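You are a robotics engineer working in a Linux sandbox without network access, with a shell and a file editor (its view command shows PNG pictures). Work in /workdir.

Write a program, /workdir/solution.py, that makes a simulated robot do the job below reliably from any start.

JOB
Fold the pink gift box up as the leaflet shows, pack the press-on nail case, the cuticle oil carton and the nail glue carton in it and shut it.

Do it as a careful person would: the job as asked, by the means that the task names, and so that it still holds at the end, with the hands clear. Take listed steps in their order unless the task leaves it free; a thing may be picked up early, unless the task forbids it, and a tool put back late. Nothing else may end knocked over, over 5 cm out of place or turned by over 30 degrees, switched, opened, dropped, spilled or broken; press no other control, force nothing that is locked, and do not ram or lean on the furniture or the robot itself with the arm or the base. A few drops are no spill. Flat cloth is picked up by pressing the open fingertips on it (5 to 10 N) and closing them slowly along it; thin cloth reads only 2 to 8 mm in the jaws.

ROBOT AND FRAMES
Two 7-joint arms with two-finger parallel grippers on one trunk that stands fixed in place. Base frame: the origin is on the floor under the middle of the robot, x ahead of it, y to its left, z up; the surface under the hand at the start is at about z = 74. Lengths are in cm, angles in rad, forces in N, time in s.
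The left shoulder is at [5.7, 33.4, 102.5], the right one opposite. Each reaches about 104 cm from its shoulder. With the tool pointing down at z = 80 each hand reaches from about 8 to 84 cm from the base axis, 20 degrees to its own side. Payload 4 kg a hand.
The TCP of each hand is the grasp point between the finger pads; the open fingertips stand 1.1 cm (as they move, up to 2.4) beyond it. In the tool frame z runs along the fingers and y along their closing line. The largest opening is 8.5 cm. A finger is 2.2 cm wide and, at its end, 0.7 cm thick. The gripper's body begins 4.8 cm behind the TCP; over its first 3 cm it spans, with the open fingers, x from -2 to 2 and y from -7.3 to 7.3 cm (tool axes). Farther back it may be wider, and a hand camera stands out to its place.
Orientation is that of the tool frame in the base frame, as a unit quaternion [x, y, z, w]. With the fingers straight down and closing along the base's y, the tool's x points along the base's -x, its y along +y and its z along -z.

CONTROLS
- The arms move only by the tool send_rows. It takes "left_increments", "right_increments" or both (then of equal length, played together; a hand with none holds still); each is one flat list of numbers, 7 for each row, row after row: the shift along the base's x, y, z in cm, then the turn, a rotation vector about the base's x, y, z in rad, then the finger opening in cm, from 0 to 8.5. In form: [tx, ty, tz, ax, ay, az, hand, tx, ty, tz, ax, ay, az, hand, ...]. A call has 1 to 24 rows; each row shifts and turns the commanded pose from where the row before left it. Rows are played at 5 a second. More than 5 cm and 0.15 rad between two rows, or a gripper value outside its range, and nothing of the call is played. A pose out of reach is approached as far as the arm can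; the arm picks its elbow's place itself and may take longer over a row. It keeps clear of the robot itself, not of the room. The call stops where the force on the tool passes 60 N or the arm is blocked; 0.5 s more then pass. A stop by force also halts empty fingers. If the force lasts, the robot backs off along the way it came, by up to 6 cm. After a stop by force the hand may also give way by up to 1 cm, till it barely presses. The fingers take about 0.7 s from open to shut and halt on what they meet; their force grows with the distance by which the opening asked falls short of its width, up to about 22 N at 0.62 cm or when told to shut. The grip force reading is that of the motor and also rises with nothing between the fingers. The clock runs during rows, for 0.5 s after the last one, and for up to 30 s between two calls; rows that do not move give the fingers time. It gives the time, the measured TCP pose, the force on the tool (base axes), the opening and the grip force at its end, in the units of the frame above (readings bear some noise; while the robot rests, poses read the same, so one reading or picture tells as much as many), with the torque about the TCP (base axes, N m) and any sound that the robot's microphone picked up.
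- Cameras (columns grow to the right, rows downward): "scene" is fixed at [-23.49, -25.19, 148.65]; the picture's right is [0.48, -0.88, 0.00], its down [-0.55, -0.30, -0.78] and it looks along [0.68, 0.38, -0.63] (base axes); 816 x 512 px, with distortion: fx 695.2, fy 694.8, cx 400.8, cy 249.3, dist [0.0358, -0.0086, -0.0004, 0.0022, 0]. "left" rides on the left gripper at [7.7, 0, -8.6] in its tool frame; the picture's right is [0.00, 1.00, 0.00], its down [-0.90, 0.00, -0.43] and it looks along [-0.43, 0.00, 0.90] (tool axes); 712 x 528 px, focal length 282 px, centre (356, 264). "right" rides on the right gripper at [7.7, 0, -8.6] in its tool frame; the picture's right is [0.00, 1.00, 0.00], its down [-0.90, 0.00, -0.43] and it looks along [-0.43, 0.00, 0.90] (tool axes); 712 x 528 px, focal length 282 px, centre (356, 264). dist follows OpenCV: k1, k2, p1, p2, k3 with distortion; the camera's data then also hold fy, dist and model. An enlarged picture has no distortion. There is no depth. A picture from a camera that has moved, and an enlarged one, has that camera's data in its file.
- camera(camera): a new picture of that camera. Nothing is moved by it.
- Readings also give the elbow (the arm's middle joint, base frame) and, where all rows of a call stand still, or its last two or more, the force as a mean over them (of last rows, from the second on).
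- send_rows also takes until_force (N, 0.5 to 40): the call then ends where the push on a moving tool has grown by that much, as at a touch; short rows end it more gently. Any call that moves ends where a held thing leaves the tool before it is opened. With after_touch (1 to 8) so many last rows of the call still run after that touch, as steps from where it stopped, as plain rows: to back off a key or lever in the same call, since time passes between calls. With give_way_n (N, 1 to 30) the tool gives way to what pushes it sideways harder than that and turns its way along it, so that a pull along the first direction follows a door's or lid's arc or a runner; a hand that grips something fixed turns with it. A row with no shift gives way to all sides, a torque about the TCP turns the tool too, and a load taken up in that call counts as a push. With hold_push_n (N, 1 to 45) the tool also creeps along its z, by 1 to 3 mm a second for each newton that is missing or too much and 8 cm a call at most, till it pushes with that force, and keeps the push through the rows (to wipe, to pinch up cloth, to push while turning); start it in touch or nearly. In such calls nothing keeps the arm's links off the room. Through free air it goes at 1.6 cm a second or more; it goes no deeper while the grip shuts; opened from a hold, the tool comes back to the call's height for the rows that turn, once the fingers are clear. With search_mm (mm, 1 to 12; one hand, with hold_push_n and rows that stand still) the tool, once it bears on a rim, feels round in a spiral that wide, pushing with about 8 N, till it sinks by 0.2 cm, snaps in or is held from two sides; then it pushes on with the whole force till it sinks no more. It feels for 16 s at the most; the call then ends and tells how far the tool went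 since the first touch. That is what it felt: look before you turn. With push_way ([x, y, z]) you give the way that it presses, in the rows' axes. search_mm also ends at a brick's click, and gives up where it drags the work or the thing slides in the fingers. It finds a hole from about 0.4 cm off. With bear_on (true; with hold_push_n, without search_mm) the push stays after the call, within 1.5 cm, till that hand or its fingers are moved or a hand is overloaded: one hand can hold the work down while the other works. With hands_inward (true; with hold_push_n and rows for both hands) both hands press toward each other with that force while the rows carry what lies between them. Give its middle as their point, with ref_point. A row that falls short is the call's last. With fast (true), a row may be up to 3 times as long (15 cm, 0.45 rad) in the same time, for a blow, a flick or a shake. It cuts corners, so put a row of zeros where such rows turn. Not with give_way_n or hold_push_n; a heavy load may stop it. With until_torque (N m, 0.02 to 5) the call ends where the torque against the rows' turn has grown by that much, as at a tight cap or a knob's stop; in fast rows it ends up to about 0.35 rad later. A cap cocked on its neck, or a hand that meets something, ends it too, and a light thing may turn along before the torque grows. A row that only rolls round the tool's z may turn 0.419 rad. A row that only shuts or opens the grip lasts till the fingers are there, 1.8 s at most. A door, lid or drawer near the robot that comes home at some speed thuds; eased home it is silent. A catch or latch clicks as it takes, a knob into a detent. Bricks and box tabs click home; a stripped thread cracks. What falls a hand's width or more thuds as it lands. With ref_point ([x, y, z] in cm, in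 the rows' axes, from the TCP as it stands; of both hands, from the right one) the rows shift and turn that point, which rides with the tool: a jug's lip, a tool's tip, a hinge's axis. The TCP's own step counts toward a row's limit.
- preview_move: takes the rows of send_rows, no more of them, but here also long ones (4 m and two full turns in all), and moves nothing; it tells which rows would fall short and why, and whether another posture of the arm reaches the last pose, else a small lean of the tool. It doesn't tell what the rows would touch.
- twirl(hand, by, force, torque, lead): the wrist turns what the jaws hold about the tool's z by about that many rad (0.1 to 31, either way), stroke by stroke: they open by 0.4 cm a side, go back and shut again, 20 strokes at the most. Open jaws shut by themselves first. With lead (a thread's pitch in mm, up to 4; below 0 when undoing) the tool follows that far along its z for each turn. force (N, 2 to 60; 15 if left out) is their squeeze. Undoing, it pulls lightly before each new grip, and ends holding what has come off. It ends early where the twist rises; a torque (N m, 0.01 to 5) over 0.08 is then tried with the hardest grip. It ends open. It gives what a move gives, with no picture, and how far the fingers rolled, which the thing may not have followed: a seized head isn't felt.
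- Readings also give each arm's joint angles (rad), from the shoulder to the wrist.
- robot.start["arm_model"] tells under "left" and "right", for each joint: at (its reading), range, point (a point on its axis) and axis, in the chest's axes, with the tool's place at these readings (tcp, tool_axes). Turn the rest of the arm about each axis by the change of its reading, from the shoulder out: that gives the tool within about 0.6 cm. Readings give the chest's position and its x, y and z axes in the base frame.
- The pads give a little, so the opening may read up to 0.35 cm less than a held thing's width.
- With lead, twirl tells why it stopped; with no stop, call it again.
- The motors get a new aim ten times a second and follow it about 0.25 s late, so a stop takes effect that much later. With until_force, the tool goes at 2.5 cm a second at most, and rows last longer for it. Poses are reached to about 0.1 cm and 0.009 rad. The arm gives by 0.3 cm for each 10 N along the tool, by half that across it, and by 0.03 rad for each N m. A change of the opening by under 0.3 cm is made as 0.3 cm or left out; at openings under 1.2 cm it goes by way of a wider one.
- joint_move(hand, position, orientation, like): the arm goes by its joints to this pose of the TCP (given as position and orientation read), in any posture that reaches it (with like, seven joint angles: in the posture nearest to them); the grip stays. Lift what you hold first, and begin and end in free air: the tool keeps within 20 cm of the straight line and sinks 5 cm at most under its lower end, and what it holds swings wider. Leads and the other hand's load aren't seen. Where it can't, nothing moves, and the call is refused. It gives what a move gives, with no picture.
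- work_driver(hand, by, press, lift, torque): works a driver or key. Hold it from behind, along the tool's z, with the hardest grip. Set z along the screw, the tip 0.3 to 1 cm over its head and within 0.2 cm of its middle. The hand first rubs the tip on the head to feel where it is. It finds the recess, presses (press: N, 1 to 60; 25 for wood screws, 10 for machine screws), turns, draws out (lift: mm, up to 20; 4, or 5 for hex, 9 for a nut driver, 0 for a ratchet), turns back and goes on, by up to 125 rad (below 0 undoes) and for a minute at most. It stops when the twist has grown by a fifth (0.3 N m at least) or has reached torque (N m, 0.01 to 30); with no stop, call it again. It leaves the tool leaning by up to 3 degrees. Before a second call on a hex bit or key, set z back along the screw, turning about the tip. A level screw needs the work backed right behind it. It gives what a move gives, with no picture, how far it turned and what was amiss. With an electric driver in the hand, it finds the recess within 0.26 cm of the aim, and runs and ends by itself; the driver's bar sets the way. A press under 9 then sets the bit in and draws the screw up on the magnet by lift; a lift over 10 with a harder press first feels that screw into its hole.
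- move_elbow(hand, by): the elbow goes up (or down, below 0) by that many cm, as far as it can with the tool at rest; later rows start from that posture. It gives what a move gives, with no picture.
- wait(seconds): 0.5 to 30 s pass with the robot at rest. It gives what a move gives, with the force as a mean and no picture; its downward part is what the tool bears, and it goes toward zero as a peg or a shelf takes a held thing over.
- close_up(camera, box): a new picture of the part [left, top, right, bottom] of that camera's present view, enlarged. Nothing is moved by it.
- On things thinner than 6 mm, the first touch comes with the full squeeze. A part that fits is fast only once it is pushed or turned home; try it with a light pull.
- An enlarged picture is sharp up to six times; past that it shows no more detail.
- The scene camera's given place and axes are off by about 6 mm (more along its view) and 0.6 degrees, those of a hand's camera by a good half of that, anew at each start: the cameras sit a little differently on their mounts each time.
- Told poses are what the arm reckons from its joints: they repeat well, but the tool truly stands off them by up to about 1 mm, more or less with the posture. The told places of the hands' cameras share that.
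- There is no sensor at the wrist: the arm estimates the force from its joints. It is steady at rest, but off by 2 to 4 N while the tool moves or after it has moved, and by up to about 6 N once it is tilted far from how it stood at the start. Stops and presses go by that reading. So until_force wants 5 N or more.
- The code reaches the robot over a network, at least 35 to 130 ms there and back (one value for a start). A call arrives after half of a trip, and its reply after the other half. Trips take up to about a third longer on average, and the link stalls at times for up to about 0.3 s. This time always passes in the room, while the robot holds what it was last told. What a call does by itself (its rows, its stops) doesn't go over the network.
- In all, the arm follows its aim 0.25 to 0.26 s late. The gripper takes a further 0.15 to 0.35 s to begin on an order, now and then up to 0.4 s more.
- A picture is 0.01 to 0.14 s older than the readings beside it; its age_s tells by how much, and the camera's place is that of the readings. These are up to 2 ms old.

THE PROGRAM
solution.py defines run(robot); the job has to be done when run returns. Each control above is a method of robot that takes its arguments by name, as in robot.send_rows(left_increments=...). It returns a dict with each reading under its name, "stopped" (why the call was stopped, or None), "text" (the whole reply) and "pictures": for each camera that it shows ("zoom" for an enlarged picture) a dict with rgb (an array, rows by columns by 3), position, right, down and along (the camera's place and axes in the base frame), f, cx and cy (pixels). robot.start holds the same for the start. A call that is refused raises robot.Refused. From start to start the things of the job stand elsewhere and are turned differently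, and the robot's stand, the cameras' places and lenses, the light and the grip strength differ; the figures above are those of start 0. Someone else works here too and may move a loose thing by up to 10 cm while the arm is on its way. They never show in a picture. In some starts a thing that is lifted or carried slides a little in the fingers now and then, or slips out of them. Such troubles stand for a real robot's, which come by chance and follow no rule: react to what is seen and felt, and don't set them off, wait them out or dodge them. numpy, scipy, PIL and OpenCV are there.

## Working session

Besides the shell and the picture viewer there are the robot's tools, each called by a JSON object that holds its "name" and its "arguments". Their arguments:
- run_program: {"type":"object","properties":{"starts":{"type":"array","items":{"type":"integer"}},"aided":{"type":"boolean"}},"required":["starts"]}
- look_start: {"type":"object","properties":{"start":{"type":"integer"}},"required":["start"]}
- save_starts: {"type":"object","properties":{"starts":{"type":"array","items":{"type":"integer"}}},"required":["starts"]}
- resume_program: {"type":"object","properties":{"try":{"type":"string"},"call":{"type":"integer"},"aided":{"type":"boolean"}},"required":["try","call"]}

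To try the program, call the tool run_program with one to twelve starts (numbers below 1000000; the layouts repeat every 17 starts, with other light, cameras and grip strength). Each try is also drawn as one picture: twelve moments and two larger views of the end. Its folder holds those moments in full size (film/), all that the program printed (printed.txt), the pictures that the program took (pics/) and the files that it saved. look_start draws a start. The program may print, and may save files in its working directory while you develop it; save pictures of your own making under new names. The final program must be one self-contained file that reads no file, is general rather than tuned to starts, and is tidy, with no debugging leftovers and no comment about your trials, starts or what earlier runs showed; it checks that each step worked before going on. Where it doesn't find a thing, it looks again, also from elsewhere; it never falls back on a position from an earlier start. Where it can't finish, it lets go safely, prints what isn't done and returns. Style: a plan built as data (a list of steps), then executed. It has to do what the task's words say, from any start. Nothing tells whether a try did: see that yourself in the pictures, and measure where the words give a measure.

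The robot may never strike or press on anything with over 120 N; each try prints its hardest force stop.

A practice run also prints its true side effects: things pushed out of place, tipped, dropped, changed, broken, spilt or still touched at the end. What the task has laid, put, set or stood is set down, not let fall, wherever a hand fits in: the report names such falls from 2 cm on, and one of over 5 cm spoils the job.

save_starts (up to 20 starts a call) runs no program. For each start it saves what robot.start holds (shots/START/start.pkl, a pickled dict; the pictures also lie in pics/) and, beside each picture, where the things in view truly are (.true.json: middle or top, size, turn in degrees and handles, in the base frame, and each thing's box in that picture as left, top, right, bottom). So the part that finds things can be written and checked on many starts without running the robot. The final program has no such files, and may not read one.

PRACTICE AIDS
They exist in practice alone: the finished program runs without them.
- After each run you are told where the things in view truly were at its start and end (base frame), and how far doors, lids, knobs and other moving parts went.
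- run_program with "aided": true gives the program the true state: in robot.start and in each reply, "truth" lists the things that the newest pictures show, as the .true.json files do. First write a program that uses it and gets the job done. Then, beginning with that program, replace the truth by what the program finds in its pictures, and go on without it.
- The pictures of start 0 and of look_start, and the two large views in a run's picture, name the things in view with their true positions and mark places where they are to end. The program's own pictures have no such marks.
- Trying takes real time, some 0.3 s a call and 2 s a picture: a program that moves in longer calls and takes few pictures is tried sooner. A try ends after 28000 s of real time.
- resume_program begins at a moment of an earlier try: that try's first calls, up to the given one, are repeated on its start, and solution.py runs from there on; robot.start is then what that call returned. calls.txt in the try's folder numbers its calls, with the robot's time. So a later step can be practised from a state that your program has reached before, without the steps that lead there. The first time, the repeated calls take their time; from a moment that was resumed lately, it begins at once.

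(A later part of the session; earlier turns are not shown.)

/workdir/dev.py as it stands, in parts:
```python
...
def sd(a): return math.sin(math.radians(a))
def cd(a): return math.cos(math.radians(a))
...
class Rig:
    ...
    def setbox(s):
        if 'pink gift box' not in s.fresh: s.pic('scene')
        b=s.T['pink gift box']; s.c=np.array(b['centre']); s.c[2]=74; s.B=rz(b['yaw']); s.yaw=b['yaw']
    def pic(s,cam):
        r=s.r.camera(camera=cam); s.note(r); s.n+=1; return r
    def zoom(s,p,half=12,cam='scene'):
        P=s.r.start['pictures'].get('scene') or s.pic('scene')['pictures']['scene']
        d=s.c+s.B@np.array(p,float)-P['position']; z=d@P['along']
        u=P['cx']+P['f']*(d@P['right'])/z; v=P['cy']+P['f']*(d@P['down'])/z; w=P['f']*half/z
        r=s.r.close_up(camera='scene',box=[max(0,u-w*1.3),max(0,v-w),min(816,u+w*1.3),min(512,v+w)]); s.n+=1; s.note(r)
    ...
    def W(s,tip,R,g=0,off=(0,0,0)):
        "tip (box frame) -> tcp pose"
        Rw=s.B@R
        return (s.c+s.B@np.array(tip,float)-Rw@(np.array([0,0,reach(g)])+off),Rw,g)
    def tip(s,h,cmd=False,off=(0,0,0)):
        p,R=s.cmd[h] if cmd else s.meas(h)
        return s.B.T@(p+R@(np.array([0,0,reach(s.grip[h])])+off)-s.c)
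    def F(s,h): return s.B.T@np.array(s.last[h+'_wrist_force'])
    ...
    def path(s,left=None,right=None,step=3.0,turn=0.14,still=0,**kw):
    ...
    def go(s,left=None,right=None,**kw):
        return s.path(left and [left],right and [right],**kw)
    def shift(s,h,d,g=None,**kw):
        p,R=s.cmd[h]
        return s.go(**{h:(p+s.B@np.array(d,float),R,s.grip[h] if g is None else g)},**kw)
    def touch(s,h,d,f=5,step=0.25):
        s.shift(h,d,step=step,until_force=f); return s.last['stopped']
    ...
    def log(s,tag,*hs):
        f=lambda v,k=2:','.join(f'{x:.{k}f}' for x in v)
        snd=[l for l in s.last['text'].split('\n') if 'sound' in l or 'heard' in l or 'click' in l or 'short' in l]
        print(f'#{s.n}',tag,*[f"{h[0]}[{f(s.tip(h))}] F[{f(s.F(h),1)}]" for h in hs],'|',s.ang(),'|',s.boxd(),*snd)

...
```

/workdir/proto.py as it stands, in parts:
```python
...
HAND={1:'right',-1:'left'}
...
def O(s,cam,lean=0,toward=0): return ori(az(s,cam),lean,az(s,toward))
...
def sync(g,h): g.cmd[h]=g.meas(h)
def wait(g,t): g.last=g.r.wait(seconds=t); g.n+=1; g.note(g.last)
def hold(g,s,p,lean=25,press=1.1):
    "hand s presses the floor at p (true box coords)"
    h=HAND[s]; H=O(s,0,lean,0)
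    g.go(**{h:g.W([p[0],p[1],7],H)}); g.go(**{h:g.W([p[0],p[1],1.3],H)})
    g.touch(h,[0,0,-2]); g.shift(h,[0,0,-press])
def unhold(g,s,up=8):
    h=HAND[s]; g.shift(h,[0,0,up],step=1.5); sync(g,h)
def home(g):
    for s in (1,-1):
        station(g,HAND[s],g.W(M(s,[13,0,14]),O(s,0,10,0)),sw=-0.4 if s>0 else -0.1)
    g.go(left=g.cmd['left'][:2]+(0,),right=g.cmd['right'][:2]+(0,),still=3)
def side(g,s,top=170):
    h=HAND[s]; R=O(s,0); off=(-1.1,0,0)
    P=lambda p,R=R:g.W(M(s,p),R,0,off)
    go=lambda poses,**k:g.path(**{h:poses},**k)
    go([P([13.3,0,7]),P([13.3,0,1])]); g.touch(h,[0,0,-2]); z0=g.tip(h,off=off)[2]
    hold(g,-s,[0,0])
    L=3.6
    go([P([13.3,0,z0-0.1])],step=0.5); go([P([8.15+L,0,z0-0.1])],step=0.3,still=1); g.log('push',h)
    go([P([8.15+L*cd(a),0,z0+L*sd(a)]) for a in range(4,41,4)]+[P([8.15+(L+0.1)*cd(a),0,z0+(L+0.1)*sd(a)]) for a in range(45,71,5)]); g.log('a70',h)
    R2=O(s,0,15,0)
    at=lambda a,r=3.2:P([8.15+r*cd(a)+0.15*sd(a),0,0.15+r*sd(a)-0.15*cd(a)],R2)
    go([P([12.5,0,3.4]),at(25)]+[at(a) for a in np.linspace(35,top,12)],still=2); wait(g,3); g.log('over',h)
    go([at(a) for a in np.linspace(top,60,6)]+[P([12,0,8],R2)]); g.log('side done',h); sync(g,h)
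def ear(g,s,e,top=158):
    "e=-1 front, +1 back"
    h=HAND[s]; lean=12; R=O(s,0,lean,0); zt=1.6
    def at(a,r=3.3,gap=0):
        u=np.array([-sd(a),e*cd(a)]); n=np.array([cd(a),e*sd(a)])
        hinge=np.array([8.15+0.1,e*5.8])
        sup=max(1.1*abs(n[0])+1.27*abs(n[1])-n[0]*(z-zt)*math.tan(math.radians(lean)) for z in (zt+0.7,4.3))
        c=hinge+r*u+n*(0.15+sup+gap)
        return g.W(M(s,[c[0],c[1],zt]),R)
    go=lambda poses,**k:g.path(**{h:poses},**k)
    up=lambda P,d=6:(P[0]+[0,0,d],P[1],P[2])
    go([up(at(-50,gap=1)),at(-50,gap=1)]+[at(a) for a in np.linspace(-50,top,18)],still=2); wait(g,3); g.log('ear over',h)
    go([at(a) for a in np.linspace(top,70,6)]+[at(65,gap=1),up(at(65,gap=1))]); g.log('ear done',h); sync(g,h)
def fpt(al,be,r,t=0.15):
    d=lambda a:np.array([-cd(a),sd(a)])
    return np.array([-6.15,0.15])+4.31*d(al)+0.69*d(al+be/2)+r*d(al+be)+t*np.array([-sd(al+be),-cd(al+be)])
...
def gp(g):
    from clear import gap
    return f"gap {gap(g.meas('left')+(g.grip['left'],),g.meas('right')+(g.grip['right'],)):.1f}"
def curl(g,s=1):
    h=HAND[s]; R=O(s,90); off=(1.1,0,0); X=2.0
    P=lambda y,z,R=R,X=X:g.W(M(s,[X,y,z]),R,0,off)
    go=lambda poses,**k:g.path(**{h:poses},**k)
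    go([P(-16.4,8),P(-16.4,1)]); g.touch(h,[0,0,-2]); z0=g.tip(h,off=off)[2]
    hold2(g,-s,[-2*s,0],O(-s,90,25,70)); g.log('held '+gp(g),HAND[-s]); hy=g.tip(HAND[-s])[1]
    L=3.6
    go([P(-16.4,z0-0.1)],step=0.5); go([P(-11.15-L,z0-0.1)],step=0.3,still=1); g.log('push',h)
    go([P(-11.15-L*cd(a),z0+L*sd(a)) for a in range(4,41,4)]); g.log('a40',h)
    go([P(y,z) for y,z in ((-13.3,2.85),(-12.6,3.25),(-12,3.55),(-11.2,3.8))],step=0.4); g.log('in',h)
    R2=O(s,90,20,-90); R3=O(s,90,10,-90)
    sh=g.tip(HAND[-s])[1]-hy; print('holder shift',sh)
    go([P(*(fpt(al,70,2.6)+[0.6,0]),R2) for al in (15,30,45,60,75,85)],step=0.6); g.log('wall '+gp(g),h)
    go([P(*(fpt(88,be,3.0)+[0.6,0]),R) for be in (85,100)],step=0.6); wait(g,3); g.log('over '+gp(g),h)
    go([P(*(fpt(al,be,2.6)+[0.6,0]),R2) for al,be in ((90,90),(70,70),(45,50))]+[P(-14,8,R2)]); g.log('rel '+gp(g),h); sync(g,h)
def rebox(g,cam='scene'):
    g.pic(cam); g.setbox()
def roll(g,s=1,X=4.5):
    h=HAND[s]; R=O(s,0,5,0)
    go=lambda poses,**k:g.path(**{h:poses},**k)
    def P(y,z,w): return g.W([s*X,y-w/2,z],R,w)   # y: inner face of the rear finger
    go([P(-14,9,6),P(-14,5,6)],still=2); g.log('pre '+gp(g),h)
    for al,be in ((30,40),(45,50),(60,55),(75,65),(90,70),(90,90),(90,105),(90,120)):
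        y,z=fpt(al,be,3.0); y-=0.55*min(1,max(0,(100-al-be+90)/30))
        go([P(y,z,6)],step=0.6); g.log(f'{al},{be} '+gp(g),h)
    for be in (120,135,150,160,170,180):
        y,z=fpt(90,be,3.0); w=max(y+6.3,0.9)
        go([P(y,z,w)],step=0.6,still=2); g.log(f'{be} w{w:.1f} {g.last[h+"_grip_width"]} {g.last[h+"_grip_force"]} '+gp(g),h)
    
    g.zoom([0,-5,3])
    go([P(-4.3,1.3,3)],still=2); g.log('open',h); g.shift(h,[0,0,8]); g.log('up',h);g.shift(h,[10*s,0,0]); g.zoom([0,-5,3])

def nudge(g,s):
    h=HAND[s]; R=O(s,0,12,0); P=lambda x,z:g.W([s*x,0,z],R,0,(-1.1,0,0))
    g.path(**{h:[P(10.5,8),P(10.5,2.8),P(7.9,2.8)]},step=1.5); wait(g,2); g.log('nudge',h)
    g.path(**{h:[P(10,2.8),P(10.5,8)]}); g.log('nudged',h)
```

{"name": "resume_program", "arguments": {"try": "runs/022_start11", "call": 86, "aided": true}}

```text
start 11: the program ran to its end; ended at 210 s after 16 calls; force stops 0; side effects: nail box is still touched; picture: runs/023_start11/film.png
truly, at the start (base frame, cm): pink gift box middle [37.3, 3.8, 74.1], turned -98.0 degrees; press-on nail case middle [46.6, -30.1, 75.6], turned 156.0 degrees; pink gift box inside top [37.5, 3.8, 74.3], turned -98.0 degrees; cuticle oil carton middle [39.3, -26.8, 75.8], turned 66.0 degrees; nail glue carton middle [33.1, -24.0, 75.6], turned 66.0 degrees; pink gift box left lid wing middle [54.8, 10.7, 74.1], turned to 0.0 degrees (shut 90.0, open 0.0); pink gift box lid middle [53.3, 1.6, 74.1], turned to -0.0 degrees (shut 90.0, open 0.0); pink gift box left back ear middle [46.9, 12.9, 74.1], turned to 0.0 degrees (shut 90.0, open 0.0); pink gift box back wall middle [45.5, 2.7, 74.1], turned to -0.0 degrees (shut 90.0, open 0.0); pink gift box lid flap middle [60.5, 0.5, 74.1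], turned to 0.0 degrees (shut 90.0, open 0.0); pink gift box right lid wing middle [52.2, -7.7, 74.1], turned to 0.0 degrees (shut 90.0, open 0.0); pink gift box left side middle [38.7, 14.0, 74.1], turned to 0.0 degrees (shut 90.0, open 0.0); pink gift box right back ear middle [44.0, -7.5, 74.1], turned to 0.0 degrees (shut 90.0, open 0.0); pink gift box right side middle [35.8, -6.4, 74.1], turned to 0.0 degrees (shut 90.0, open 0.0); pink gift box left front ear middle [30.3, 15.2, 74.1], turned to -0.0 degrees (shut 90.0, open 0.0); pink gift box front wall middle [29.0, 5.0, 74.1], turned to -0.0 degrees (shut 90.0, open 0.0)
truly, at the end (base frame, cm): pink gift box middle [37.9, 3.7, 74.1], turned -98.0 degrees; press-on nail case middle [46.6, -30.1, 75.6], turned 156.0 degrees; pink gift box inside top [38.0, 3.7, 74.3], turned -98.0 degrees; cuticle oil carton middle [39.3, -26.8, 75.8], turned 66.0 degrees; nail glue carton middle [33.1, -24.0, 75.6], turned 66.0 degrees; pink gift box left side middle [38.9, 11.8, 76.3], turned to 89.8 degrees (shut 90.0, open 0.0); pink gift box left back ear middle [44.6, 8.6, 76.3], turned to 83.8 degrees (shut 90.0, open 0.0); pink gift box back wall middle [46.1, 2.6, 74.1], turned to 0.2 degrees (shut 90.0, open 0.0); pink gift box inner wall middle [31.0, 4.7, 79.5], turned to 34.4 degrees (shut 90.0, open 0.0); pink gift box front wall middle [30.4, 4.7, 75.9], turned to 52.2 degrees (shut 90.0, open 0.0); pink gift box right back ear middle [43.1, -2.8, 76.3], turned to 84.2 degrees (shut 90.0, open 0.0); pink gift box wall top middle [29.3, 4.9, 77.9], turned to 56.6 degrees (shut 90.0, open 0.0); pink gift box right front ear middle [31.2, -0.9, 76.3], turned to 87.0 degrees (shut 90.0, open 0.0); pink gift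 box right side middle [36.8, -4.4, 76.3], turned to 89.8 degrees (shut 90.0, open 0.0); pink gift box lid middle [53.8, 1.6, 74.2], turned to -0.1 degrees (shut 90.0, open 0.0); pink gift box left lid wing middle [55.3, 10.7, 74.2], turned to -0.0 degrees (shut 90.0, open 0.0)
truly, parts that move: pink gift box left lid wing turns from 90 (shut) to 0 (open) degrees: 0 at the start, 0 to 0 on the way, -0 at the end; pink gift box lid turns from 90 (shut) to 0 (open) degrees: -0 at the start, -0.1 to -0 on the way, -0.1 at the end; pink gift box left back ear turns from 90 (shut) to 0 (open) degrees: 0 at the start, -74 to 146.8 on the way, 83.8 at the end; pink gift box back wall turns from 90 (shut) to 0 (open) degrees: -0 at the start, -0 to 0.3 on the way, 0.2 at the end; pink gift box lid flap turns from 90 (shut) to 0 (open) degrees: 0 at the start, 0 to 0 on the way, 0 at the end; pink gift box right lid wing turns from 90 (shut) to 0 (open) degrees: 0 at the start, 0 to 0 on the way, -0 at the end; pink gift box left side turns from 90 (shut) to 0 (open) degrees: 0 at the start, 0 to 159.4 on the way, 89.8 at the end; pink gift box right back ear turns from 90 (shut) to 0 (open) degrees: 0 at the start, -73.7 to 147.1 on the way, 84.2 at the end
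#1 start w3.19 f3.7 r[4.29,-4.76,3.07] F[2.9,-3.5,6.3] | Ls=88 Rs=88 Lbe=84 Rbe=84 fw=91 wt=76 iw=48 | box 0.0,0.0,0.1,0 t0
#2 in w2.62 f5.7 r[4.26,-5.03,2.94] F[-0.1,-3.4,5.7] | wt=83 iw=50 | box 0.0,0.0,0.1,0 t0
#3 in w2.32 f6.7 r[4.29,-5.24,2.88] F[-0.3,-2.7,3.8] | wt=90 | box 0.0,0.0,0.1,0 t0
#4 in w1.94 f5.7 r[4.29,-5.45,2.88] F[0.7,-2.6,1.8] | Ls=90 Rs=90 wt=96 iw=51 | box 0.0,0.0,0.1,0 t0
#5 in w1.63 f11.3 r[4.28,-5.59,2.86] F[0.5,-2.1,2.6] | iw=59 | box 0.0,0.0,0.1,0 t0
#6 in w1.56 f15.4 r[4.31,-5.68,2.90] F[-1.0,-0.7,1.6] | fw=89 iw=60 | box 0.0,0.0,0.1,0 t0
#7 down w1.56 f15.8 r[4.31,-5.69,2.90] F[0.5,-1.3,8.3] |  | box 0.0,0.0,0.1,0 t0
#8 down w1.56 f16.0 r[4.32,-5.69,2.90] F[2.1,-2.4,15.1] | wt=97 | box 0.0,0.0,0.1,0 t0
#9 down w1.71 f8.8 r[4.28,-5.62,2.58] F[2.6,-5.2,16.2] |  | box 0.0,0.0,0.1,0 t0
#10 down w1.75 f10.4 r[4.28,-5.57,2.43] F[3.5,-4.9,18.8] |  | box 0.0,0.0,0.1,0 t0
#11 down w1.75 f25.7 r[4.28,-5.59,2.42] F[4.0,-1.5,20.5] | wt=96 iw=62 | box 0.0,0.0,0.1,0 t0
#12 open w3.08 f1.3 r[4.50,-5.74,1.88] F[0.2,1.0,3.0] | iw=56 | box 0.0,0.0,0.1,0 t0
#13 up w3.04 f0.1 r[4.55,-5.94,9.79] F[1.9,1.2,1.2] | fw=52 wt=57 iw=34 | box 0.0,0.0,0.1,-1 t0
```

```bash
cd /workdir; cat > solution.py <<'E'
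from sys import path; path.insert(0,'/workdir')
from proto import *
def run(robot):
    g=Rig(robot); g.grip={'left':0,'right':3.0}; g.pic('scene'); h='right'
    def lg(t): g.log(f'{t} w{g.last[h+"_grip_width"]} f{g.last[h+"_grip_force"]}',h)
    lg('start')
    g.cmd[h]=(g.cmd[h][0]+[0,0,-0.3],g.cmd[h][1])
    R=O(1,0,0,0)
    def P(z,w,y=0): return g.W([4.5,-6.3+w/2+y,z],R,w)
    for z,w in ((2.3,3.2),(1.8,3.0),(1.3,2.8),(0.8,2.8)):
        g.go(right=P(z,w),still=1); lg('down')
    for z,w,y in ((0.8,2.4,0),(0.9,2.0,0),(1.0,1.6,0),(1.1,1.2,0),(1.1,0,0.3),(1.1,0,0),(1.1,0,-0.3),(1.1,0,0.4)):
        g.go(right=P(z,w,y),still=2); lg('in')
    print(g.last['text'][:200])
    g.shift(h,[0,0,0.3],g=3,still=3); lg('open')
    g.shift(h,[0,0,8]); lg('up'); g.shift(h,[10,0,0]); g.zoom([0,-5,3])
E
```

```text
(no output)
```

{"name": "resume_program", "arguments": {"try": "runs/022_start11", "call": 86, "aided": true}}

```text
start 11: the program ran to its end; ended at 212 s after 18 calls; force stops 0; side effects: nail box is still touched; picture: runs/024_start11/film.png
truly, at the start (base frame, cm): pink gift box middle [37.3, 3.8, 74.1], turned -98.0 degrees; press-on nail case middle [46.6, -30.1, 75.6], turned 156.0 degrees; pink gift box inside top [37.5, 3.8, 74.3], turned -98.0 degrees; cuticle oil carton middle [39.3, -26.8, 75.8], turned 66.0 degrees; nail glue carton middle [33.1, -24.0, 75.6], turned 66.0 degrees; pink gift box left lid wing middle [54.8, 10.7, 74.1], turned to 0.0 degrees (shut 90.0, open 0.0); pink gift box lid middle [53.3, 1.6, 74.1], turned to -0.0 degrees (shut 90.0, open 0.0); pink gift box left back ear middle [46.9, 12.9, 74.1], turned to 0.0 degrees (shut 90.0, open 0.0); pink gift box back wall middle [45.5, 2.7,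 74.1], turned to -0.0 degrees (shut 90.0, open 0.0); pink gift box lid flap middle [60.5, 0.5, 74.1], turned to 0.0 degrees (shut 90.0, open 0.0); pink gift box right lid wing middle [52.2, -7.7, 74.1], turned to 0.0 degrees (shut 90.0, open 0.0); pink gift box left side middle [38.7, 14.0, 74.1], turned to 0.0 degrees (shut 90.0, open 0.0); pink gift box right back ear middle [44.0, -7.5, 74.1], turned to 0.0 degrees (shut 90.0, open 0.0); pink gift box right side middle [35.8, -6.4, 74.1], turned to 0.0 degrees (shut 90.0, open 0.0); pink gift box left front ear middle [30.3, 15.2, 74.1], turned to -0.0 degrees (shut 90.0, open 0.0); pink gift box front wall middle [29.0, 5.0, 74.1], turned to -0.0 degrees (shut 90.0, open 0.0)
truly, at the end (base frame, cm): pink gift box middle [37.8, 3.8, 74.1], turned -97.0 degrees; press-on nail case middle [46.6, -30.1, 75.6], turned 156.0 degrees; pink gift box inside top [37.9, 3.8, 74.3], turned -97.0 degrees; cuticle oil carton middle [39.3, -26.8, 75.8], turned 66.0 degrees; nail glue carton middle [33.1, -24.0, 75.6], turned 66.0 degrees; pink gift box left back ear middle [44.5, 8.8, 76.3], turned to 83.8 degrees (shut 90.0, open 0.0); pink gift box left side middle [38.7, 11.9, 76.3], turned to 89.9 degrees (shut 90.0, open 0.0); pink gift box inner wall middle [32.3, 4.4, 76.5], turned to 102.5 degrees (shut 90.0, open 0.0); pink gift box wall top middle [32.0, 4.4, 78.5], turned to 76.3 degrees (shut 90.0, open 0.0); pink gift box left front ear middle [32.6, 9.9, 76.3], turned to 89.6 degrees (shut 90.0, open 0.0); pink gift box back wall middle [46.0, 2.8, 74.1], turned to 0.0 degrees (shut 90.0, open 0.0); pink gift box front wall middle [31.6, 4.5, 76.3], turned to 89.5 degrees (shut 90.0, open 0.0); pink gift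 box right back ear middle [43.1, -2.6, 76.3], turned to 84.1 degrees (shut 90.0, open 0.0); pink gift box right side middle [36.8, -4.3, 76.3], turned to 89.9 degrees (shut 90.0, open 0.0); pink gift box right front ear middle [31.3, -1.0, 76.3], turned to 89.6 degrees (shut 90.0, open 0.0); pink gift box lid middle [53.8, 1.9, 74.1], turned to -0.0 degrees (shut 90.0, open 0.0)
truly, parts that move: pink gift box left lid wing turns from 90 (shut) to 0 (open) degrees: 0 at the start, 0 to 0 on the way, 0 at the end; pink gift box lid turns from 90 (shut) to 0 (open) degrees: -0 at the start, -0.1 to -0 on the way, -0 at the end; pink gift box left back ear turns from 90 (shut) to 0 (open) degrees: 0 at the start, 0 to 83.8 on the way, 83.8 at the end; pink gift box back wall turns from 90 (shut) to 0 (open) degrees: -0 at the start, -0 to 0.8 on the way, 0 at the end; pink gift box lid flap turns from 90 (shut) to 0 (open) degrees: 0 at the start, 0 to 0 on the way, 0 at the end; pink gift box right lid wing turns from 90 (shut) to 0 (open) degrees: 0 at the start, 0 to 0 on the way, 0 at the end; pink gift box left side turns from 90 (shut) to 0 (open) degrees: 0 at the start, 0 to 90 on the way, 89.9 at the end; pink gift box right back ear turns from 90 (shut) to 0 (open) degrees: 0 at the start, 0 to 84.2 on the way, 84.1 at the end
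#1 start w3.19 f3.7 r[4.29,-4.76,3.07] F[2.9,-3.5,6.3] | Ls=88 Rs=88 Lfe=91 Rfe=91 Lbe=84 Rbe=84 fw=91 wt=76 iw=48 | box 0.0,0.0,0.1,0 t0
#2 down w3.12 f2.9 r[4.32,-4.82,2.65] F[0.7,-5.0,6.4] | wt=83 | box 0.0,0.0,0.1,0 t0
STOP stopped in row 2 (right hand): the held thing left the tool; the commanded pose is now the measured one
#3 down w3.12 f2.1 r[4.34,-4.78,2.19] F[2.4,-0.5,0.8] | Lfe=90 Rfe=90 wt=89 | box -0.1,0.1,0.1,0 t0
#4 down w2.89 f2.1 r[4.37,-4.88,1.52] F[1.6,-1.2,5.2] | Ls=90 Rs=90 wt=97 | box -0.1,0.1,0.1,0 t0
#5 down w2.89 f2.4 r[4.39,-4.88,1.10] F[2.7,-1.5,5.9] | iw=51 | box -0.0,0.1,0.1,0 t0
#6 in w2.55 f3.3 r[4.42,-5.03,0.89] F[2.6,-1.0,3.2] | iw=57 | box -0.0,0.1,0.1,0 t0
#7 in w2.39 f8.7 r[4.50,-5.24,0.89] F[1.1,1.2,0.1] | fw=89 iw=60 | box 0.0,0.0,0.2,0 t0
#8 in w2.24 f15.6 r[4.50,-5.43,0.98] F[1.6,2.2,1.5] | wt=93 iw=67 | box 0.0,-0.1,0.2,0 t0
#9 in w2.01 f19.1 r[4.51,-5.55,1.08] F[0.8,3.0,0.8] | wt=86 iw=77 | box 0.0,-0.2,0.2,0 t1
#10 in w1.03 f17.5 r[4.51,-6.08,1.06] F[1.3,-0.5,1.3] | wt=70 iw=109 | box 0.0,-0.2,0.1,0 t0
#11 in w0.91 f21.0 r[4.54,-6.31,1.08] F[1.6,2.6,-1.3] | wt=72 | box 0.0,-0.4,0.2,0 t0
#12 in w0.95 f21.7 r[4.55,-6.58,1.08] F[0.8,2.8,-1.0] |  | box 0.1,-0.6,0.2,-1 t0
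#13 in w0.91 f20.9 r[4.51,-6.02,1.07] F[1.7,-2.3,5.0] | iw=108 | box -0.1,-0.1,0.1,1 t0
t: 207.8
left_position: [39.4, 5.97, 76.88]
left_orientation: [0.975, -0.07, -0.202, 0.063]
left_wrist_force: [0.3, -0.8, 1.0]
left_mean force: [0.58, -0.43, 1.2]
left_moment: [0.03, -0.15, -0.03]
lef
#14 open w3.04 f0.0 r[4.55,-5.94,1.41] F[2.0,-1.1,1.3] | wt=75 iw=103 | box -0.1,-0.1,0.1,0 t0
#15 up w3.04 f0.0 r[4.53,-5.96,9.45] F[3.5,-0.8,1.4] |  | box -0.1,-0.1,0.1,0 t0
```

```bash
cd /workdir; python - <<'E'
s=open('/workdir/proto.py').read()
s=s.replace("(-12,3.55),(-11.2,3.8))],step=0.4); g.log('in',h)","(-12,3.55),(-11.2,3.75),(-10.3,3.7),(-9.4,3.3),(-8.8,2.8))],step=0.4); g.log('in',h); go([P(-9.6,3.3),P(-10.5,3.4),P(-11.6,3.3)],step=0.6); g.log('back',h)")
a=s.index("    go([P(*(fpt(88,be,3.0)"); b=s.index("    go([P(*(fpt(al,be,2.6)")
s=s[:a]+"    wait(g,2)\n"+s[b:]
s=s.replace("((90,90),(70,70),(45,50))]","((70,70),(45,50))]")
a=s.index("def roll"); b=s.index("def nudge")
s=s[:a]+'''def roll(g,s=1,X=4.5):
    h=HAND[s]; R=O(s,0,3,0)
    go=lambda poses,**k:g.path(**{h:poses},**k)
    def lg(t): g.log(f'{t} w{g.last[h+"_grip_width"]} f{g.last[h+"_grip_force"]} {gp(g)} hold {g.F(HAND[-s])[2]:.0f}',h)
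    def P(y,z,w): return g.W([s*X,y-w/2,z],R,w)   # y: inner face of the rear finger
    def A(al,be,r=3.0):
        y,z=fpt(al,be,r); return P(y-0.55*min(1,max(0,(100-al-be+90)/30)),z,6)
    go([P(-14,9,6),P(-14,5,6)],still=2)
    go([A(*a) for a in ((30,40),(45,50),(60,55),(75,65),(90,70),(90,90),(90,105),(90,120))],step=0.6); lg('over')
    for z,y,w in ((2.6,-2.7,4.2),(1.8,-3.0,3.7),(0.8,-3.3,3.3),(0.7,-3.9,2.4),(0.8,-4.3,2.0),(0.9,-4.7,1.6),(0.9,-5.1,1.2),(0.9,-5.8,0)):
        go([P(y,z,w)],step=0.6,still=2); lg('in')
    print([l for l in g.last['text'].split('\\n') if ':' not in l or 'sound' in l])
    go([P(-4.3,1.3,3)],still=2); g.log('open',h); g.shift(h,[0,0,8]); sync(g,h); g.log('up',h)
    R=O(s,0,0,0); g.go(**{h:g.W([s*X,-5.75,6],R,0)},still=4); g.touch(h,[0,0,-2]); lg('top'); g.shift(h,[0,0,-1.2],still=5); lg('pressed')
    print([l for l in g.last['text'].split('\\n') if ':' not in l or 'sound' in l])
    g.shift(h,[0,0,6]); sync(g,h); lg('up')
'''+s[b:]
open('/workdir/proto.py','w').write(s)
E
cat > solution.py <<'E'
from sys import path; path.insert(0,'/workdir')
from proto import *
def run(robot):
    g=Rig(robot); g.pic('scene')
    def apart(): g.go(left=g.W([-13,0,14],O(-1,0,10,0)),right=g.W([13,0,14],O(1,0,10,0)))
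    curl(g); g.setbox(); roll(g); unhold(g,-1); apart(); g.zoom([0,0,2]); g.log('tray')
E
```

```text
(no output)
```

{"name": "resume_program", "arguments": {"try": "runs/022_start11", "call": 61, "aided": true}}

```text
start 11: the program ran to its end; ended at 211 s after 35 calls; force stops 0; side effects: none; picture: runs/025_start11/film.png
truly, at the start (base frame, cm): pink gift box middle [37.3, 3.8, 74.1], turned -98.0 degrees; press-on nail case middle [46.6, -30.1, 75.6], turned 156.0 degrees; pink gift box inside top [37.5, 3.8, 74.3], turned -98.0 degrees; cuticle oil carton middle [39.3, -26.8, 75.8], turned 66.0 degrees; nail glue carton middle [33.1, -24.0, 75.6], turned 66.0 degrees; pink gift box left lid wing middle [54.8, 10.7, 74.1], turned to 0.0 degrees (shut 90.0, open 0.0); pink gift box lid middle [53.3, 1.6, 74.1], turned to -0.0 degrees (shut 90.0, open 0.0); pink gift box left back ear middle [46.9, 12.9, 74.1], turned to 0.0 degrees (shut 90.0, open 0.0); pink gift box back wall middle [45.5, 2.7, 74.1], turned to -0.0 degrees (shut 90.0, open 0.0); pink gift box lid flap middle [60.5, 0.5, 74.1], turned to 0.0 degrees (shut 90.0, open 0.0); pink gift box right lid wing middle [52.2, -7.7, 74.1], turned to 0.0 degrees (shut 90.0, open 0.0); pink gift box left side middle [38.7, 14.0, 74.1], turned to 0.0 degrees (shut 90.0, open 0.0); pink gift box right back ear middle [44.0, -7.5, 74.1], turned to 0.0 degrees (shut 90.0, open 0.0); pink gift box right side middle [35.8, -6.4, 74.1], turned to 0.0 degrees (shut 90.0, open 0.0); pink gift box left front ear middle [30.3, 15.2, 74.1], turned to -0.0 degrees (shut 90.0, open 0.0); pink gift box front wall middle [29.0, 5.0, 74.1], turned to -0.0 degrees (shut 90.0, open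 0.0)
truly, at the end (base frame, cm): pink gift box middle [37.8, 3.8, 74.1], turned -97.0 degrees; press-on nail case middle [46.6, -30.1, 75.6], turned 156.0 degrees; pink gift box inside top [37.9, 3.8, 74.3], turned -97.0 degrees; cuticle oil carton middle [39.3, -26.8, 75.8], turned 66.0 degrees; nail glue carton middle [33.1, -24.0, 75.6], turned 66.0 degrees; pink gift box left side middle [38.8, 11.9, 76.3], turned to 90.3 degrees (shut 90.0, open 0.0); pink gift box right side middle [36.7, -4.3, 76.3], turned to 90.3 degrees (shut 90.0, open 0.0); pink gift box left back ear middle [44.6, 8.7, 76.3], turned to 83.8 degrees (shut 90.0, open 0.0); pink gift box right back ear middle [43.1, -2.7, 76.3], turned to 84.2 degrees (shut 90.0, open 0.0); pink gift box right front ear middle [31.0, -0.8, 76.3], turned to 82.9 degrees (shut 90.0, open 0.0); pink gift box left front ear middle [32.4, 10.0, 76.3], turned to 83.1 degrees (shut 90.0, open 0.0); pink gift box back wall middle [46.0, 2.7, 74.2], turned to 0.0 degrees (shut 90.0, open 0.0); pink gift box front wall middle [29.5, 4.9, 74.2], turned to 0.0 degrees (shut 90.0, open 0.0); pink gift box left lid wing middle [55.2, 10.9, 74.2], turned to -0.0 degrees (shut 90.0, open 0.0); pink gift box inner wall middle [25.7, 5.4, 76.1], turned to 53.5 degrees (shut 90.0, open 0.0); pink gift box right lid wing middle [52.8, -7.5, 74.2], turned to -0.0 degrees (shut 90.0, open 0.0)
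truly, parts that move: pink gift box left lid wing turns from 90 (shut) to 0 (open) degrees: 0 at the start, 0 to 0 on the way, -0 at the end; pink gift box lid turns from 90 (shut) to 0 (open) degrees: -0 at the start, -0.1 to -0 on the way, -0 at the end; pink gift box left back ear turns from 90 (shut) to 0 (open) degrees: 0 at the start, -74 to 146.8 on the way, 83.8 at the end; pink gift box back wall turns from 90 (shut) to 0 (open) degrees: -0 at the start, -0 to 0.3 on the way, 0 at the end; pink gift box lid flap turns from 90 (shut) to 0 (open) degrees: 0 at the start, 0 to 0 on the way, 0 at the end; pink gift box right lid wing turns from 90 (shut) to 0 (open) degrees: 0 at the start, 0 to 0 on the way, -0 at the end; pink gift box left side turns from 90 (shut) to 0 (open) degrees: 0 at the start, 0 to 159.4 on the way, 90.3 at the end; pink gift box right back ear turns from 90 (shut) to 0 (open) degrees: 0 at the start, -73.7 to 147.1 on the way, 84.2 at the end
#7 held gap 7.4 l[-2.02,-0.04,0.66] F[-2.0,-3.4,25.0] | Ls=90 Rs=90 Lfe=83 Rfe=84 Lbe=84 Rbe=84 | box 0.0,0.0,0.1,0 t0
#9 push r[2.15,-16.31,0.02] F[5.5,-10.1,3.9] |  | box 0.1,0.1,0.1,0 t0
#10 a40 r[2.30,-15.55,2.32] F[3.9,-11.1,1.3] | fw=6 wt=9 iw=9 | box 0.0,0.5,0.1,0 t0
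#11 in r[2.12,-9.84,2.81] F[1.1,-3.1,1.4] | fw=2 wt=21 iw=109 | box 0.1,0.6,0.1,0 t0
#12 back r[2.00,-12.66,3.30] F[1.4,0.4,1.3] | wt=11 iw=66 | box 0.1,0.6,0.1,0 t0
holder shift 0.5918965827971298
#13 wall gap 3.8 r[2.07,-4.20,5.86] F[0.9,-1.3,1.7] | fw=-0 wt=8 iw=54 | box 0.1,0.6,0.1,0 t0
#15 rel gap 12.1 r[2.05,-14.95,7.64] F[1.3,0.4,0.1] |  | box 0.1,0.5,0.1,0 t0
#18 over w6.08 f0.1 gap 0.2 hold 22 r[4.47,-5.98,3.43] F[0.1,-0.9,-0.4] |  | box 0.0,0.0,0.1,0 t0
#19 in w4.14 f0.0 gap 0.1 hold 22 r[4.52,-4.85,2.58] F[0.5,-0.9,-1.1] |  | box 0.0,0.0,0.1,0 t0
#20 in w3.69 f0.1 gap -0.1 hold 22 r[4.50,-4.93,1.81] F[0.5,-0.6,0.0] |  | box 0.0,0.0,0.1,0 t0
#21 in w3.27 f0.0 gap -0.1 hold 22 r[4.51,-5.04,0.80] F[-1.0,-0.5,0.9] |  | box 0.0,0.0,0.1,0 t0
#22 in w2.36 f0.0 gap -0.1 hold 22 r[4.46,-5.18,0.74] F[-0.2,-0.2,0.7] | Rfe=85 | box 0.0,0.0,0.1,0 t0
#23 in w1.98 f0.1 gap -0.1 hold 22 r[4.42,-5.35,0.84] F[0.8,-0.5,0.8] | Rs=89 | box 0.0,0.0,0.1,0 t0
#24 in w1.56 f0.1 gap 0.2 hold 22 r[4.46,-5.54,0.93] F[0.9,-1.3,0.5] |  | box 0.0,0.0,0.1,0 t0
#25 in w1.18 f0.0 gap 0.5 hold 22 r[4.44,-5.78,0.92] F[1.1,0.3,0.9] |  | box 0.0,0.0,0.1,0 t0
#26 in w0.27 f21.0 gap 0.7 hold 22 r[4.44,-5.80,0.94] F[1.1,-0.0,3.7] | Rfe=90 | box 0.0,0.0,0.1,0 t0
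[]
#27 open r[4.44,-5.84,1.30] F[1.2,-0.8,2.1] | Rs=88 Rfe=84 | box 0.0,0.0,0.1,0 t0
#28 up r[4.51,-5.86,9.32] F[0.4,-0.2,-0.5] |  | box 0.0,0.0,0.1,0 t0
#30 top w0.0 f20.8 gap 1.6 hold 22 r[4.32,-5.75,4.16] F[0.3,0.3,3.3] | Rs=91 | box 0.0,0.0,0.1,0 t0
#31 pressed w0.0 f20.7 gap 1.5 hold 22 r[4.30,-5.71,4.02] F[4.7,-1.2,25.0] |  | box 0.0,0.0,0.1,0 t0
[]
#32 up w0.0 f21.1 gap 4.1 hold 22 r[4.47,-5.74,8.76] F[1.6,-0.6,0.2] | Rs=90 Rfe=83 | box 0.0,0.0,0.1,0 t0
#35 tray |  | box -0.1,-0.2,0.1,1 t0
```

```bash
cd /workdir; python - <<'E'
s=open('/workdir/proto.py').read()
a=s.index("    R2=O(s,90,20,-90); R3"); b=s.index("def rebox")
s=s[:a]+'''    sh=g.tip(HAND[-s])[1]-hy; print('holder shift',sh)
    go([P(-12.8+sh,2.5),P(-12.2+sh,0.2),P(-10.7+sh,0.2)],step=0.6); g.log('corner',h)
    def C(a,L,lean=0): return P(-6.15+sh-L*cd(a),0.2+L*sd(a),O(s,90,lean,-90))
    go([C(a,4.5) for a in range(6,37,6)]); g.log('a36',h)
    go([C(45,4.3,5),C(52,4.0,10),C(60,3.7,15),C(70,3.4,15)]); g.log('a70',h)
    go([C(80,3.2,15),C(88,3.2,15)]); wait(g,2); g.log('a88 '+gp(g),h)
    go([C(70,3.2,15),C(50,3.2,15),P(-13,3,O(s,90,15,-90)),P(-14,8)]); g.log('rel',h); sync(g,h)
'''+s[b:]
s=s.replace("go([P(-14,9,6),P(-14,5,6)],still=2)","go([P(-13,9,6),P(-13,4.5,6)],still=2)").replace("((30,40),(45,50),(60,55),(75,65),(90,70),(90,90),(90,105),(90,120))","((30,55),(45,60),(60,65),(75,75),(88,85),(90,105),(90,120))")
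open('/workdir/proto.py','w').write(s)
E
```

```text
(no output)
```

{"name": "resume_program", "arguments": {"try": "runs/022_start11", "call": 61, "aided": true}}

```text
start 11: the program ran to its end; ended at 214 s after 38 calls; force stops 0; side effects: none; picture: runs/026_start11/film.png
truly, at the start (base frame, cm): pink gift box middle [37.3, 3.8, 74.1], turned -98.0 degrees; press-on nail case middle [46.6, -30.1, 75.6], turned 156.0 degrees; pink gift box inside top [37.5, 3.8, 74.3], turned -98.0 degrees; cuticle oil carton middle [39.3, -26.8, 75.8], turned 66.0 degrees; nail glue carton middle [33.1, -24.0, 75.6], turned 66.0 degrees; pink gift box left lid wing middle [54.8, 10.7, 74.1], turned to 0.0 degrees (shut 90.0, open 0.0); pink gift box lid middle [53.3, 1.6, 74.1], turned to -0.0 degrees (shut 90.0, open 0.0); pink gift box left back ear middle [46.9, 12.9, 74.1], turned to 0.0 degrees (shut 90.0, open 0.0); pink gift box back wall middle [45.5, 2.7, 74.1], turned to -0.0 degrees (shut 90.0, open 0.0); pink gift box lid flap middle [60.5, 0.5, 74.1], turned to 0.0 degrees (shut 90.0, open 0.0); pink gift box right lid wing middle [52.2, -7.7, 74.1], turned to 0.0 degrees (shut 90.0, open 0.0); pink gift box left side middle [38.7, 14.0, 74.1], turned to 0.0 degrees (shut 90.0, open 0.0); pink gift box right back ear middle [44.0, -7.5, 74.1], turned to 0.0 degrees (shut 90.0, open 0.0); pink gift box right side middle [35.8, -6.4, 74.1], turned to 0.0 degrees (shut 90.0, open 0.0); pink gift box left front ear middle [30.3, 15.2, 74.1], turned to -0.0 degrees (shut 90.0, open 0.0); pink gift box front wall middle [29.0, 5.0, 74.1], turned to -0.0 degrees (shut 90.0, open 0.0)
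truly, at the end (base frame, cm): pink gift box middle [38.0, 3.7, 74.1], turned -97.0 degrees; press-on nail case middle [46.6, -30.1, 75.6], turned 156.0 degrees; pink gift box inside top [38.2, 3.7, 74.3], turned -97.0 degrees; nail glue carton middle [33.1, -24.0, 75.6], turned 66.0 degrees; pink gift box left side middle [39.1, 12.0, 76.3], turned to 82.4 degrees (shut 90.0, open 0.0); pink gift box right side middle [37.1, -4.4, 76.3], turned to 89.5 degrees (shut 90.0, open 0.0); pink gift box left back ear middle [44.8, 8.9, 76.6], turned to 83.8 degrees (shut 90.0, open 0.0); pink gift box right back ear middle [43.4, -2.8, 76.3], turned to 84.2 degrees (shut 90.0, open 0.0); pink gift box left front ear middle [32.6, 10.1, 76.6], turned to 83.1 degrees (shut 90.0, open 0.0); pink gift box right front ear middle [31.1, -1.0, 76.3], turned to 78.6 degrees (shut 90.0, open 0.0); pink gift box inner wall middle [28.0, 4.9, 77.3], turned to 91.0 degrees (shut 90.0, open 0.0); pink gift box front wall middle [29.8, 4.7, 74.6], turned to 12.3 degrees (shut 90.0, open 0.0); pink gift box back wall middle [46.3, 2.7, 74.2], turned to 0.1 degrees (shut 90.0, open 0.0); pink gift box wall top middle [27.4, 5.0, 75.2], turned to 11.5 degrees (shut 90.0, open 0.0); pink gift box right lid wing middle [53.2, -7.5, 74.2], turned to -0.0 degrees (shut 90.0, open 0.0); pink gift box left lid wing middle [55.5, 10.9, 74.2], turned to -0.0 degrees (shut 90.0, open 0.0)
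truly, parts that move: pink gift box left lid wing turns from 90 (shut) to 0 (open) degrees: 0 at the start, 0 to 0 on the way, -0 at the end; pink gift box lid turns from 90 (shut) to 0 (open) degrees: -0 at the start, -0.1 to -0 on the way, -0.1 at the end; pink gift box left back ear turns from 90 (shut) to 0 (open) degrees: 0 at the start, 0 to 83.9 on the way, 83.8 at the end; pink gift box back wall turns from 90 (shut) to 0 (open) degrees: -0 at the start, -0 to 0.1 on the way, 0.1 at the end; pink gift box lid flap turns from 90 (shut) to 0 (open) degrees: 0 at the start, 0 to 0 on the way, 0 at the end; pink gift box right lid wing turns from 90 (shut) to 0 (open) degrees: 0 at the start, 0 to 0 on the way, -0 at the end; pink gift box left side turns from 90 (shut) to 0 (open) degrees: 0 at the start, 0 to 90.8 on the way, 82.4 at the end; pink gift box right back ear turns from 90 (shut) to 0 (open) degrees: 0 at the start, 0 to 84.2 on the way, 84.2 at the end
4 Lbe=84 Rbe=84 | box 0.0,0.0,0.1,0 t0
#9 push r[2.09,-16.32,0.04] F[4.8,-10.2,4.0] |  | box -0.0,0.1,0.1,0 t0
#10 a40 r[2.20,-15.63,2.26] F[3.2,-11.3,1.5] | fw=6 wt=9 iw=8 | box 0.0,0.4,0.1,0 t0
#11 in r[2.02,-9.95,2.85] F[0.9,-3.3,0.9] | fw=1 wt=20 iw=108 | box 0.0,0.5,0.1,0 t0
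#12 back r[1.96,-12.70,3.34] F[2.1,1.0,1.3] | fw=2 wt=10 iw=66 | box 0.0,0.5,0.1,0 t0
holder shift 0.540593020741591
#13 corner r[1.83,-11.89,0.52] F[0.3,-12.2,9.2] | fw=-0 wt=9 iw=82 | box 0.0,0.5,0.1,0 t0
#14 a36 r[2.02,-11.04,2.86] F[2.0,-13.0,4.2] | Ls=89 fw=27 wt=13 iw=62 | box 0.1,0.7,0.1,1 t0
#15 a70 r[1.77,-8.54,3.65] F[3.1,-13.7,13.5] | Ls=91 Lfe=87 Rfe=87 fw=37 wt=25 iw=102 | box 0.1,0.8,0.1,1 t0
#17 a88 gap 3.4 r[1.63,-7.67,3.86] F[3.0,-15.7,18.9] |  | box 0.1,0.8,0.1,1 t0
#18 rel r[2.01,-15.07,8.07] F[1.1,1.5,-0.3] | Lfe=83 Rfe=84 fw=12 wt=11 iw=58 | box 0.1,0.8,0.1,1 t0
#21 over w6.12 f0.8 gap 0.1 hold 21 r[4.40,-5.92,3.55] F[0.5,-2.7,2.9] | Ls=87 Rs=88 fw=11 wt=17 iw=106 | box 0.0,-0.1,0.1,0 t0
#22 in w4.29 f1.9 gap -0.1 hold 21 r[4.40,-4.98,2.69] F[0.2,-4.3,4.4] | Lfe=89 Rfe=89 fw=26 wt=23 iw=132 | box 0.0,-0.1,0.1,0 t0
#23 in w3.72 f0.9 gap -0.2 hold 21 r[4.37,-4.98,1.92] F[-0.0,-1.6,4.5] | Lfe=87 Rfe=87 fw=23 iw=144 | box 0.0,-0.1,0.1,0 t0
#24 in w3.31 f0.7 gap -0.2 hold 21 r[4.36,-5.00,0.93] F[2.1,-2.5,5.1] | Lfe=84 Rfe=84 fw=17 wt=25 iw=154 | box 0.0,-0.1,0.1,0 t0
#25 in w2.47 f1.3 gap -0.2 hold 21 r[4.39,-5.21,0.81] F[1.6,-2.7,4.0] | Rfe=86 fw=15 | box 0.0,-0.1,0.1,0 t0
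#26 in w2.05 f1.5 gap -0.2 hold 21 r[4.37,-5.43,0.89] F[0.0,-2.6,3.3] | fw=17 | box 0.0,-0.1,0.1,0 t0
#27 in w1.63 f0.6 gap -0.1 hold 21 r[4.37,-5.57,0.99] F[0.4,-2.2,2.6] | Ls=85 fw=18 wt=24 | box 0.0,-0.1,0.1,0 t0
#28 in w1.18 f0.7 gap 0.2 hold 21 r[4.38,-5.79,0.97] F[1.6,-1.8,4.2] | Rfe=87 | box 0.0,-0.1,0.1,0 t0
#29 in w0.3 f20.8 gap 0.5 hold 21 r[4.40,-5.86,0.98] F[0.8,-1.1,3.1] | Ls=83 Rfe=91 fw=14 wt=20 | box 0.0,-0.1,0.1,0 t0
[]
#30 open r[4.39,-5.81,1.41] F[2.0,1.4,2.5] | Rs=86 Rfe=87 fw=-0 wt=15 iw=148 | box 0.0,-0.2,0.1,0 t0
#31 up r[4.36,-5.87,9.40] F[2.3,0.2,1.0] | Rfe=84 fw=12 wt=12 iw=91 | box 0.0,-0.2,0.1,0 t0
#33 top w0.0 f20.6 gap 1.2 hold 2 r[4.52,-5.75,4.23] F[0.9,1.0,1.6] | Rs=88 Rfe=83 | box 0.0,-0.2,0.1,0 t0
#34 pressed w0.0 f21.5 gap 1.0 hold 2 r[4.42,-5.72,3.60] F[1.9,1.6,11.0] | Rs=91 Rfe=82 fw=6 | box 0.0,-0.2,0.1,0 t0
[]
#35 up w0.0 f20.7 gap 3.9 hold 2 r[4.55,-5.75,9.04] F[2.5,-0.7,0.8] | Rs=90 Rfe=79 fw=12 | box 0.0,-0.3,0.1,0 t0
#38 tray |  | box 0.0,-0.3,0.1,0 t0
```

```bash
cd /workdir; python - <<'E'
s=open('/workdir/proto.py').read()
s=s.replace("(-12,3.55),(-11.2,3.75),(-10.3,3.7),(-9.4,3.3),(-8.8,2.8))],step=0.4); g.log('in',h); go([P(-9.6,3.3),P(-10.5,3.4),P(-11.6,3.3)],step=0.6); g.log('back',h)","(-12,3.55),(-11.2,3.8))],step=0.4); g.log('in',h)")
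a=s.index("    go([P(-12.8+sh,2.5)"); b=s.index("def rebox")
s=s[:a]+'''    R2=O(s,90,20,-90)
    go([P(*(fpt(al,70,2.6)+[sh,0]),R2) for al in (15,30,45,60,75,87)],step=0.6); wait(g,2); g.log('wall '+gp(g),h)
    go([P(*(fpt(al,be,2.6)+[sh,0]),R2) for al,be in ((70,65),(45,50))]+[P(-14,8,R2)]); g.log('rel '+gp(g),h); sync(g,h)
'''+s[b:]
s=s.replace("go([P(-13,9,6),P(-13,4.5,6)],still=2)","go([P(-14,9,6),P(-14,5,6)],still=2)").replace("((30,55),(45,60),(60,65),(75,75),(88,85),(90,105),(90,120))","((30,40),(45,50),(60,55),(75,65),(90,70),(90,90),(90,105),(90,120))")
s=s.replace("def side(g,s,top=170)","def side(g,s,top=163)").replace("at(-50,gap=1)),at(-50,gap=1)]+[at(a) for a in np.linspace(-50,top,18)]","at(-40,gap=1)),at(-40,gap=1)]+[at(a) for a in np.linspace(-40,top,18)]")
a=s.index("    print([l for l in g.last['text']"); b=s.index("def nudge")
s=s[:a]+'''    o=HAND[-s]; R2=O(-s,0,15,0)
    unhold(g,-s,7); g.go(**{o:g.W([-s*8,-1,10],R2)}); g.go(**{o:g.W([-s*4,-5.75,6],R2,0,(1.1,0,0))}); lg('other')
    g.touch(o,[0,0,-2]); g.log('top',o); sync(g,h); g.shift(h,[0,0,0],g=1.25,still=2); lg('loose'); g.shift(o,[0,0,-1.4],still=3); lg('pressed')
    print([l for l in g.last['text'].split('\\n') if ':' not in l or 'sound' in l])
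    g.shift(h,[0,0,0],g=0,still=3); lg('tight'); wait(g,2)
    g.shift(h,[0,0,0],g=3,still=3); g.shift(h,[0,0,8]); sync(g,h); lg('right off')
'''+s[b:]
open('/workdir/proto.py','w').write(s)
E
cat > solution.py <<'E'
from sys import path; path.insert(0,'/workdir')
from proto import *
def run(robot):
    g=Rig(robot)
    def apart(): g.go(left=g.W([-13,0,14],O(-1,0,10,0)),right=g.W([13,0,14],O(1,0,10,0)))
    home(g); g.pic('scene')
    side(g,-1); unhold(g,1); apart(); g.pic('scene')
    side(g,1)
    ear(g,1,-1); ear(g,1,1); nudge(g,1); unhold(g,-1); apart()
    hold(g,1,[1,0]); ear(g,-1,-1); ear(g,-1,1); nudge(g,-1); unhold(g,1); apart(); rebox(g); g.log('ears')
    curl(g); g.setbox(); roll(g); unhold(g,-1); apart(); g.zoom([0,0,2]); g.log('tray')
E
```

```text
(no output)
```

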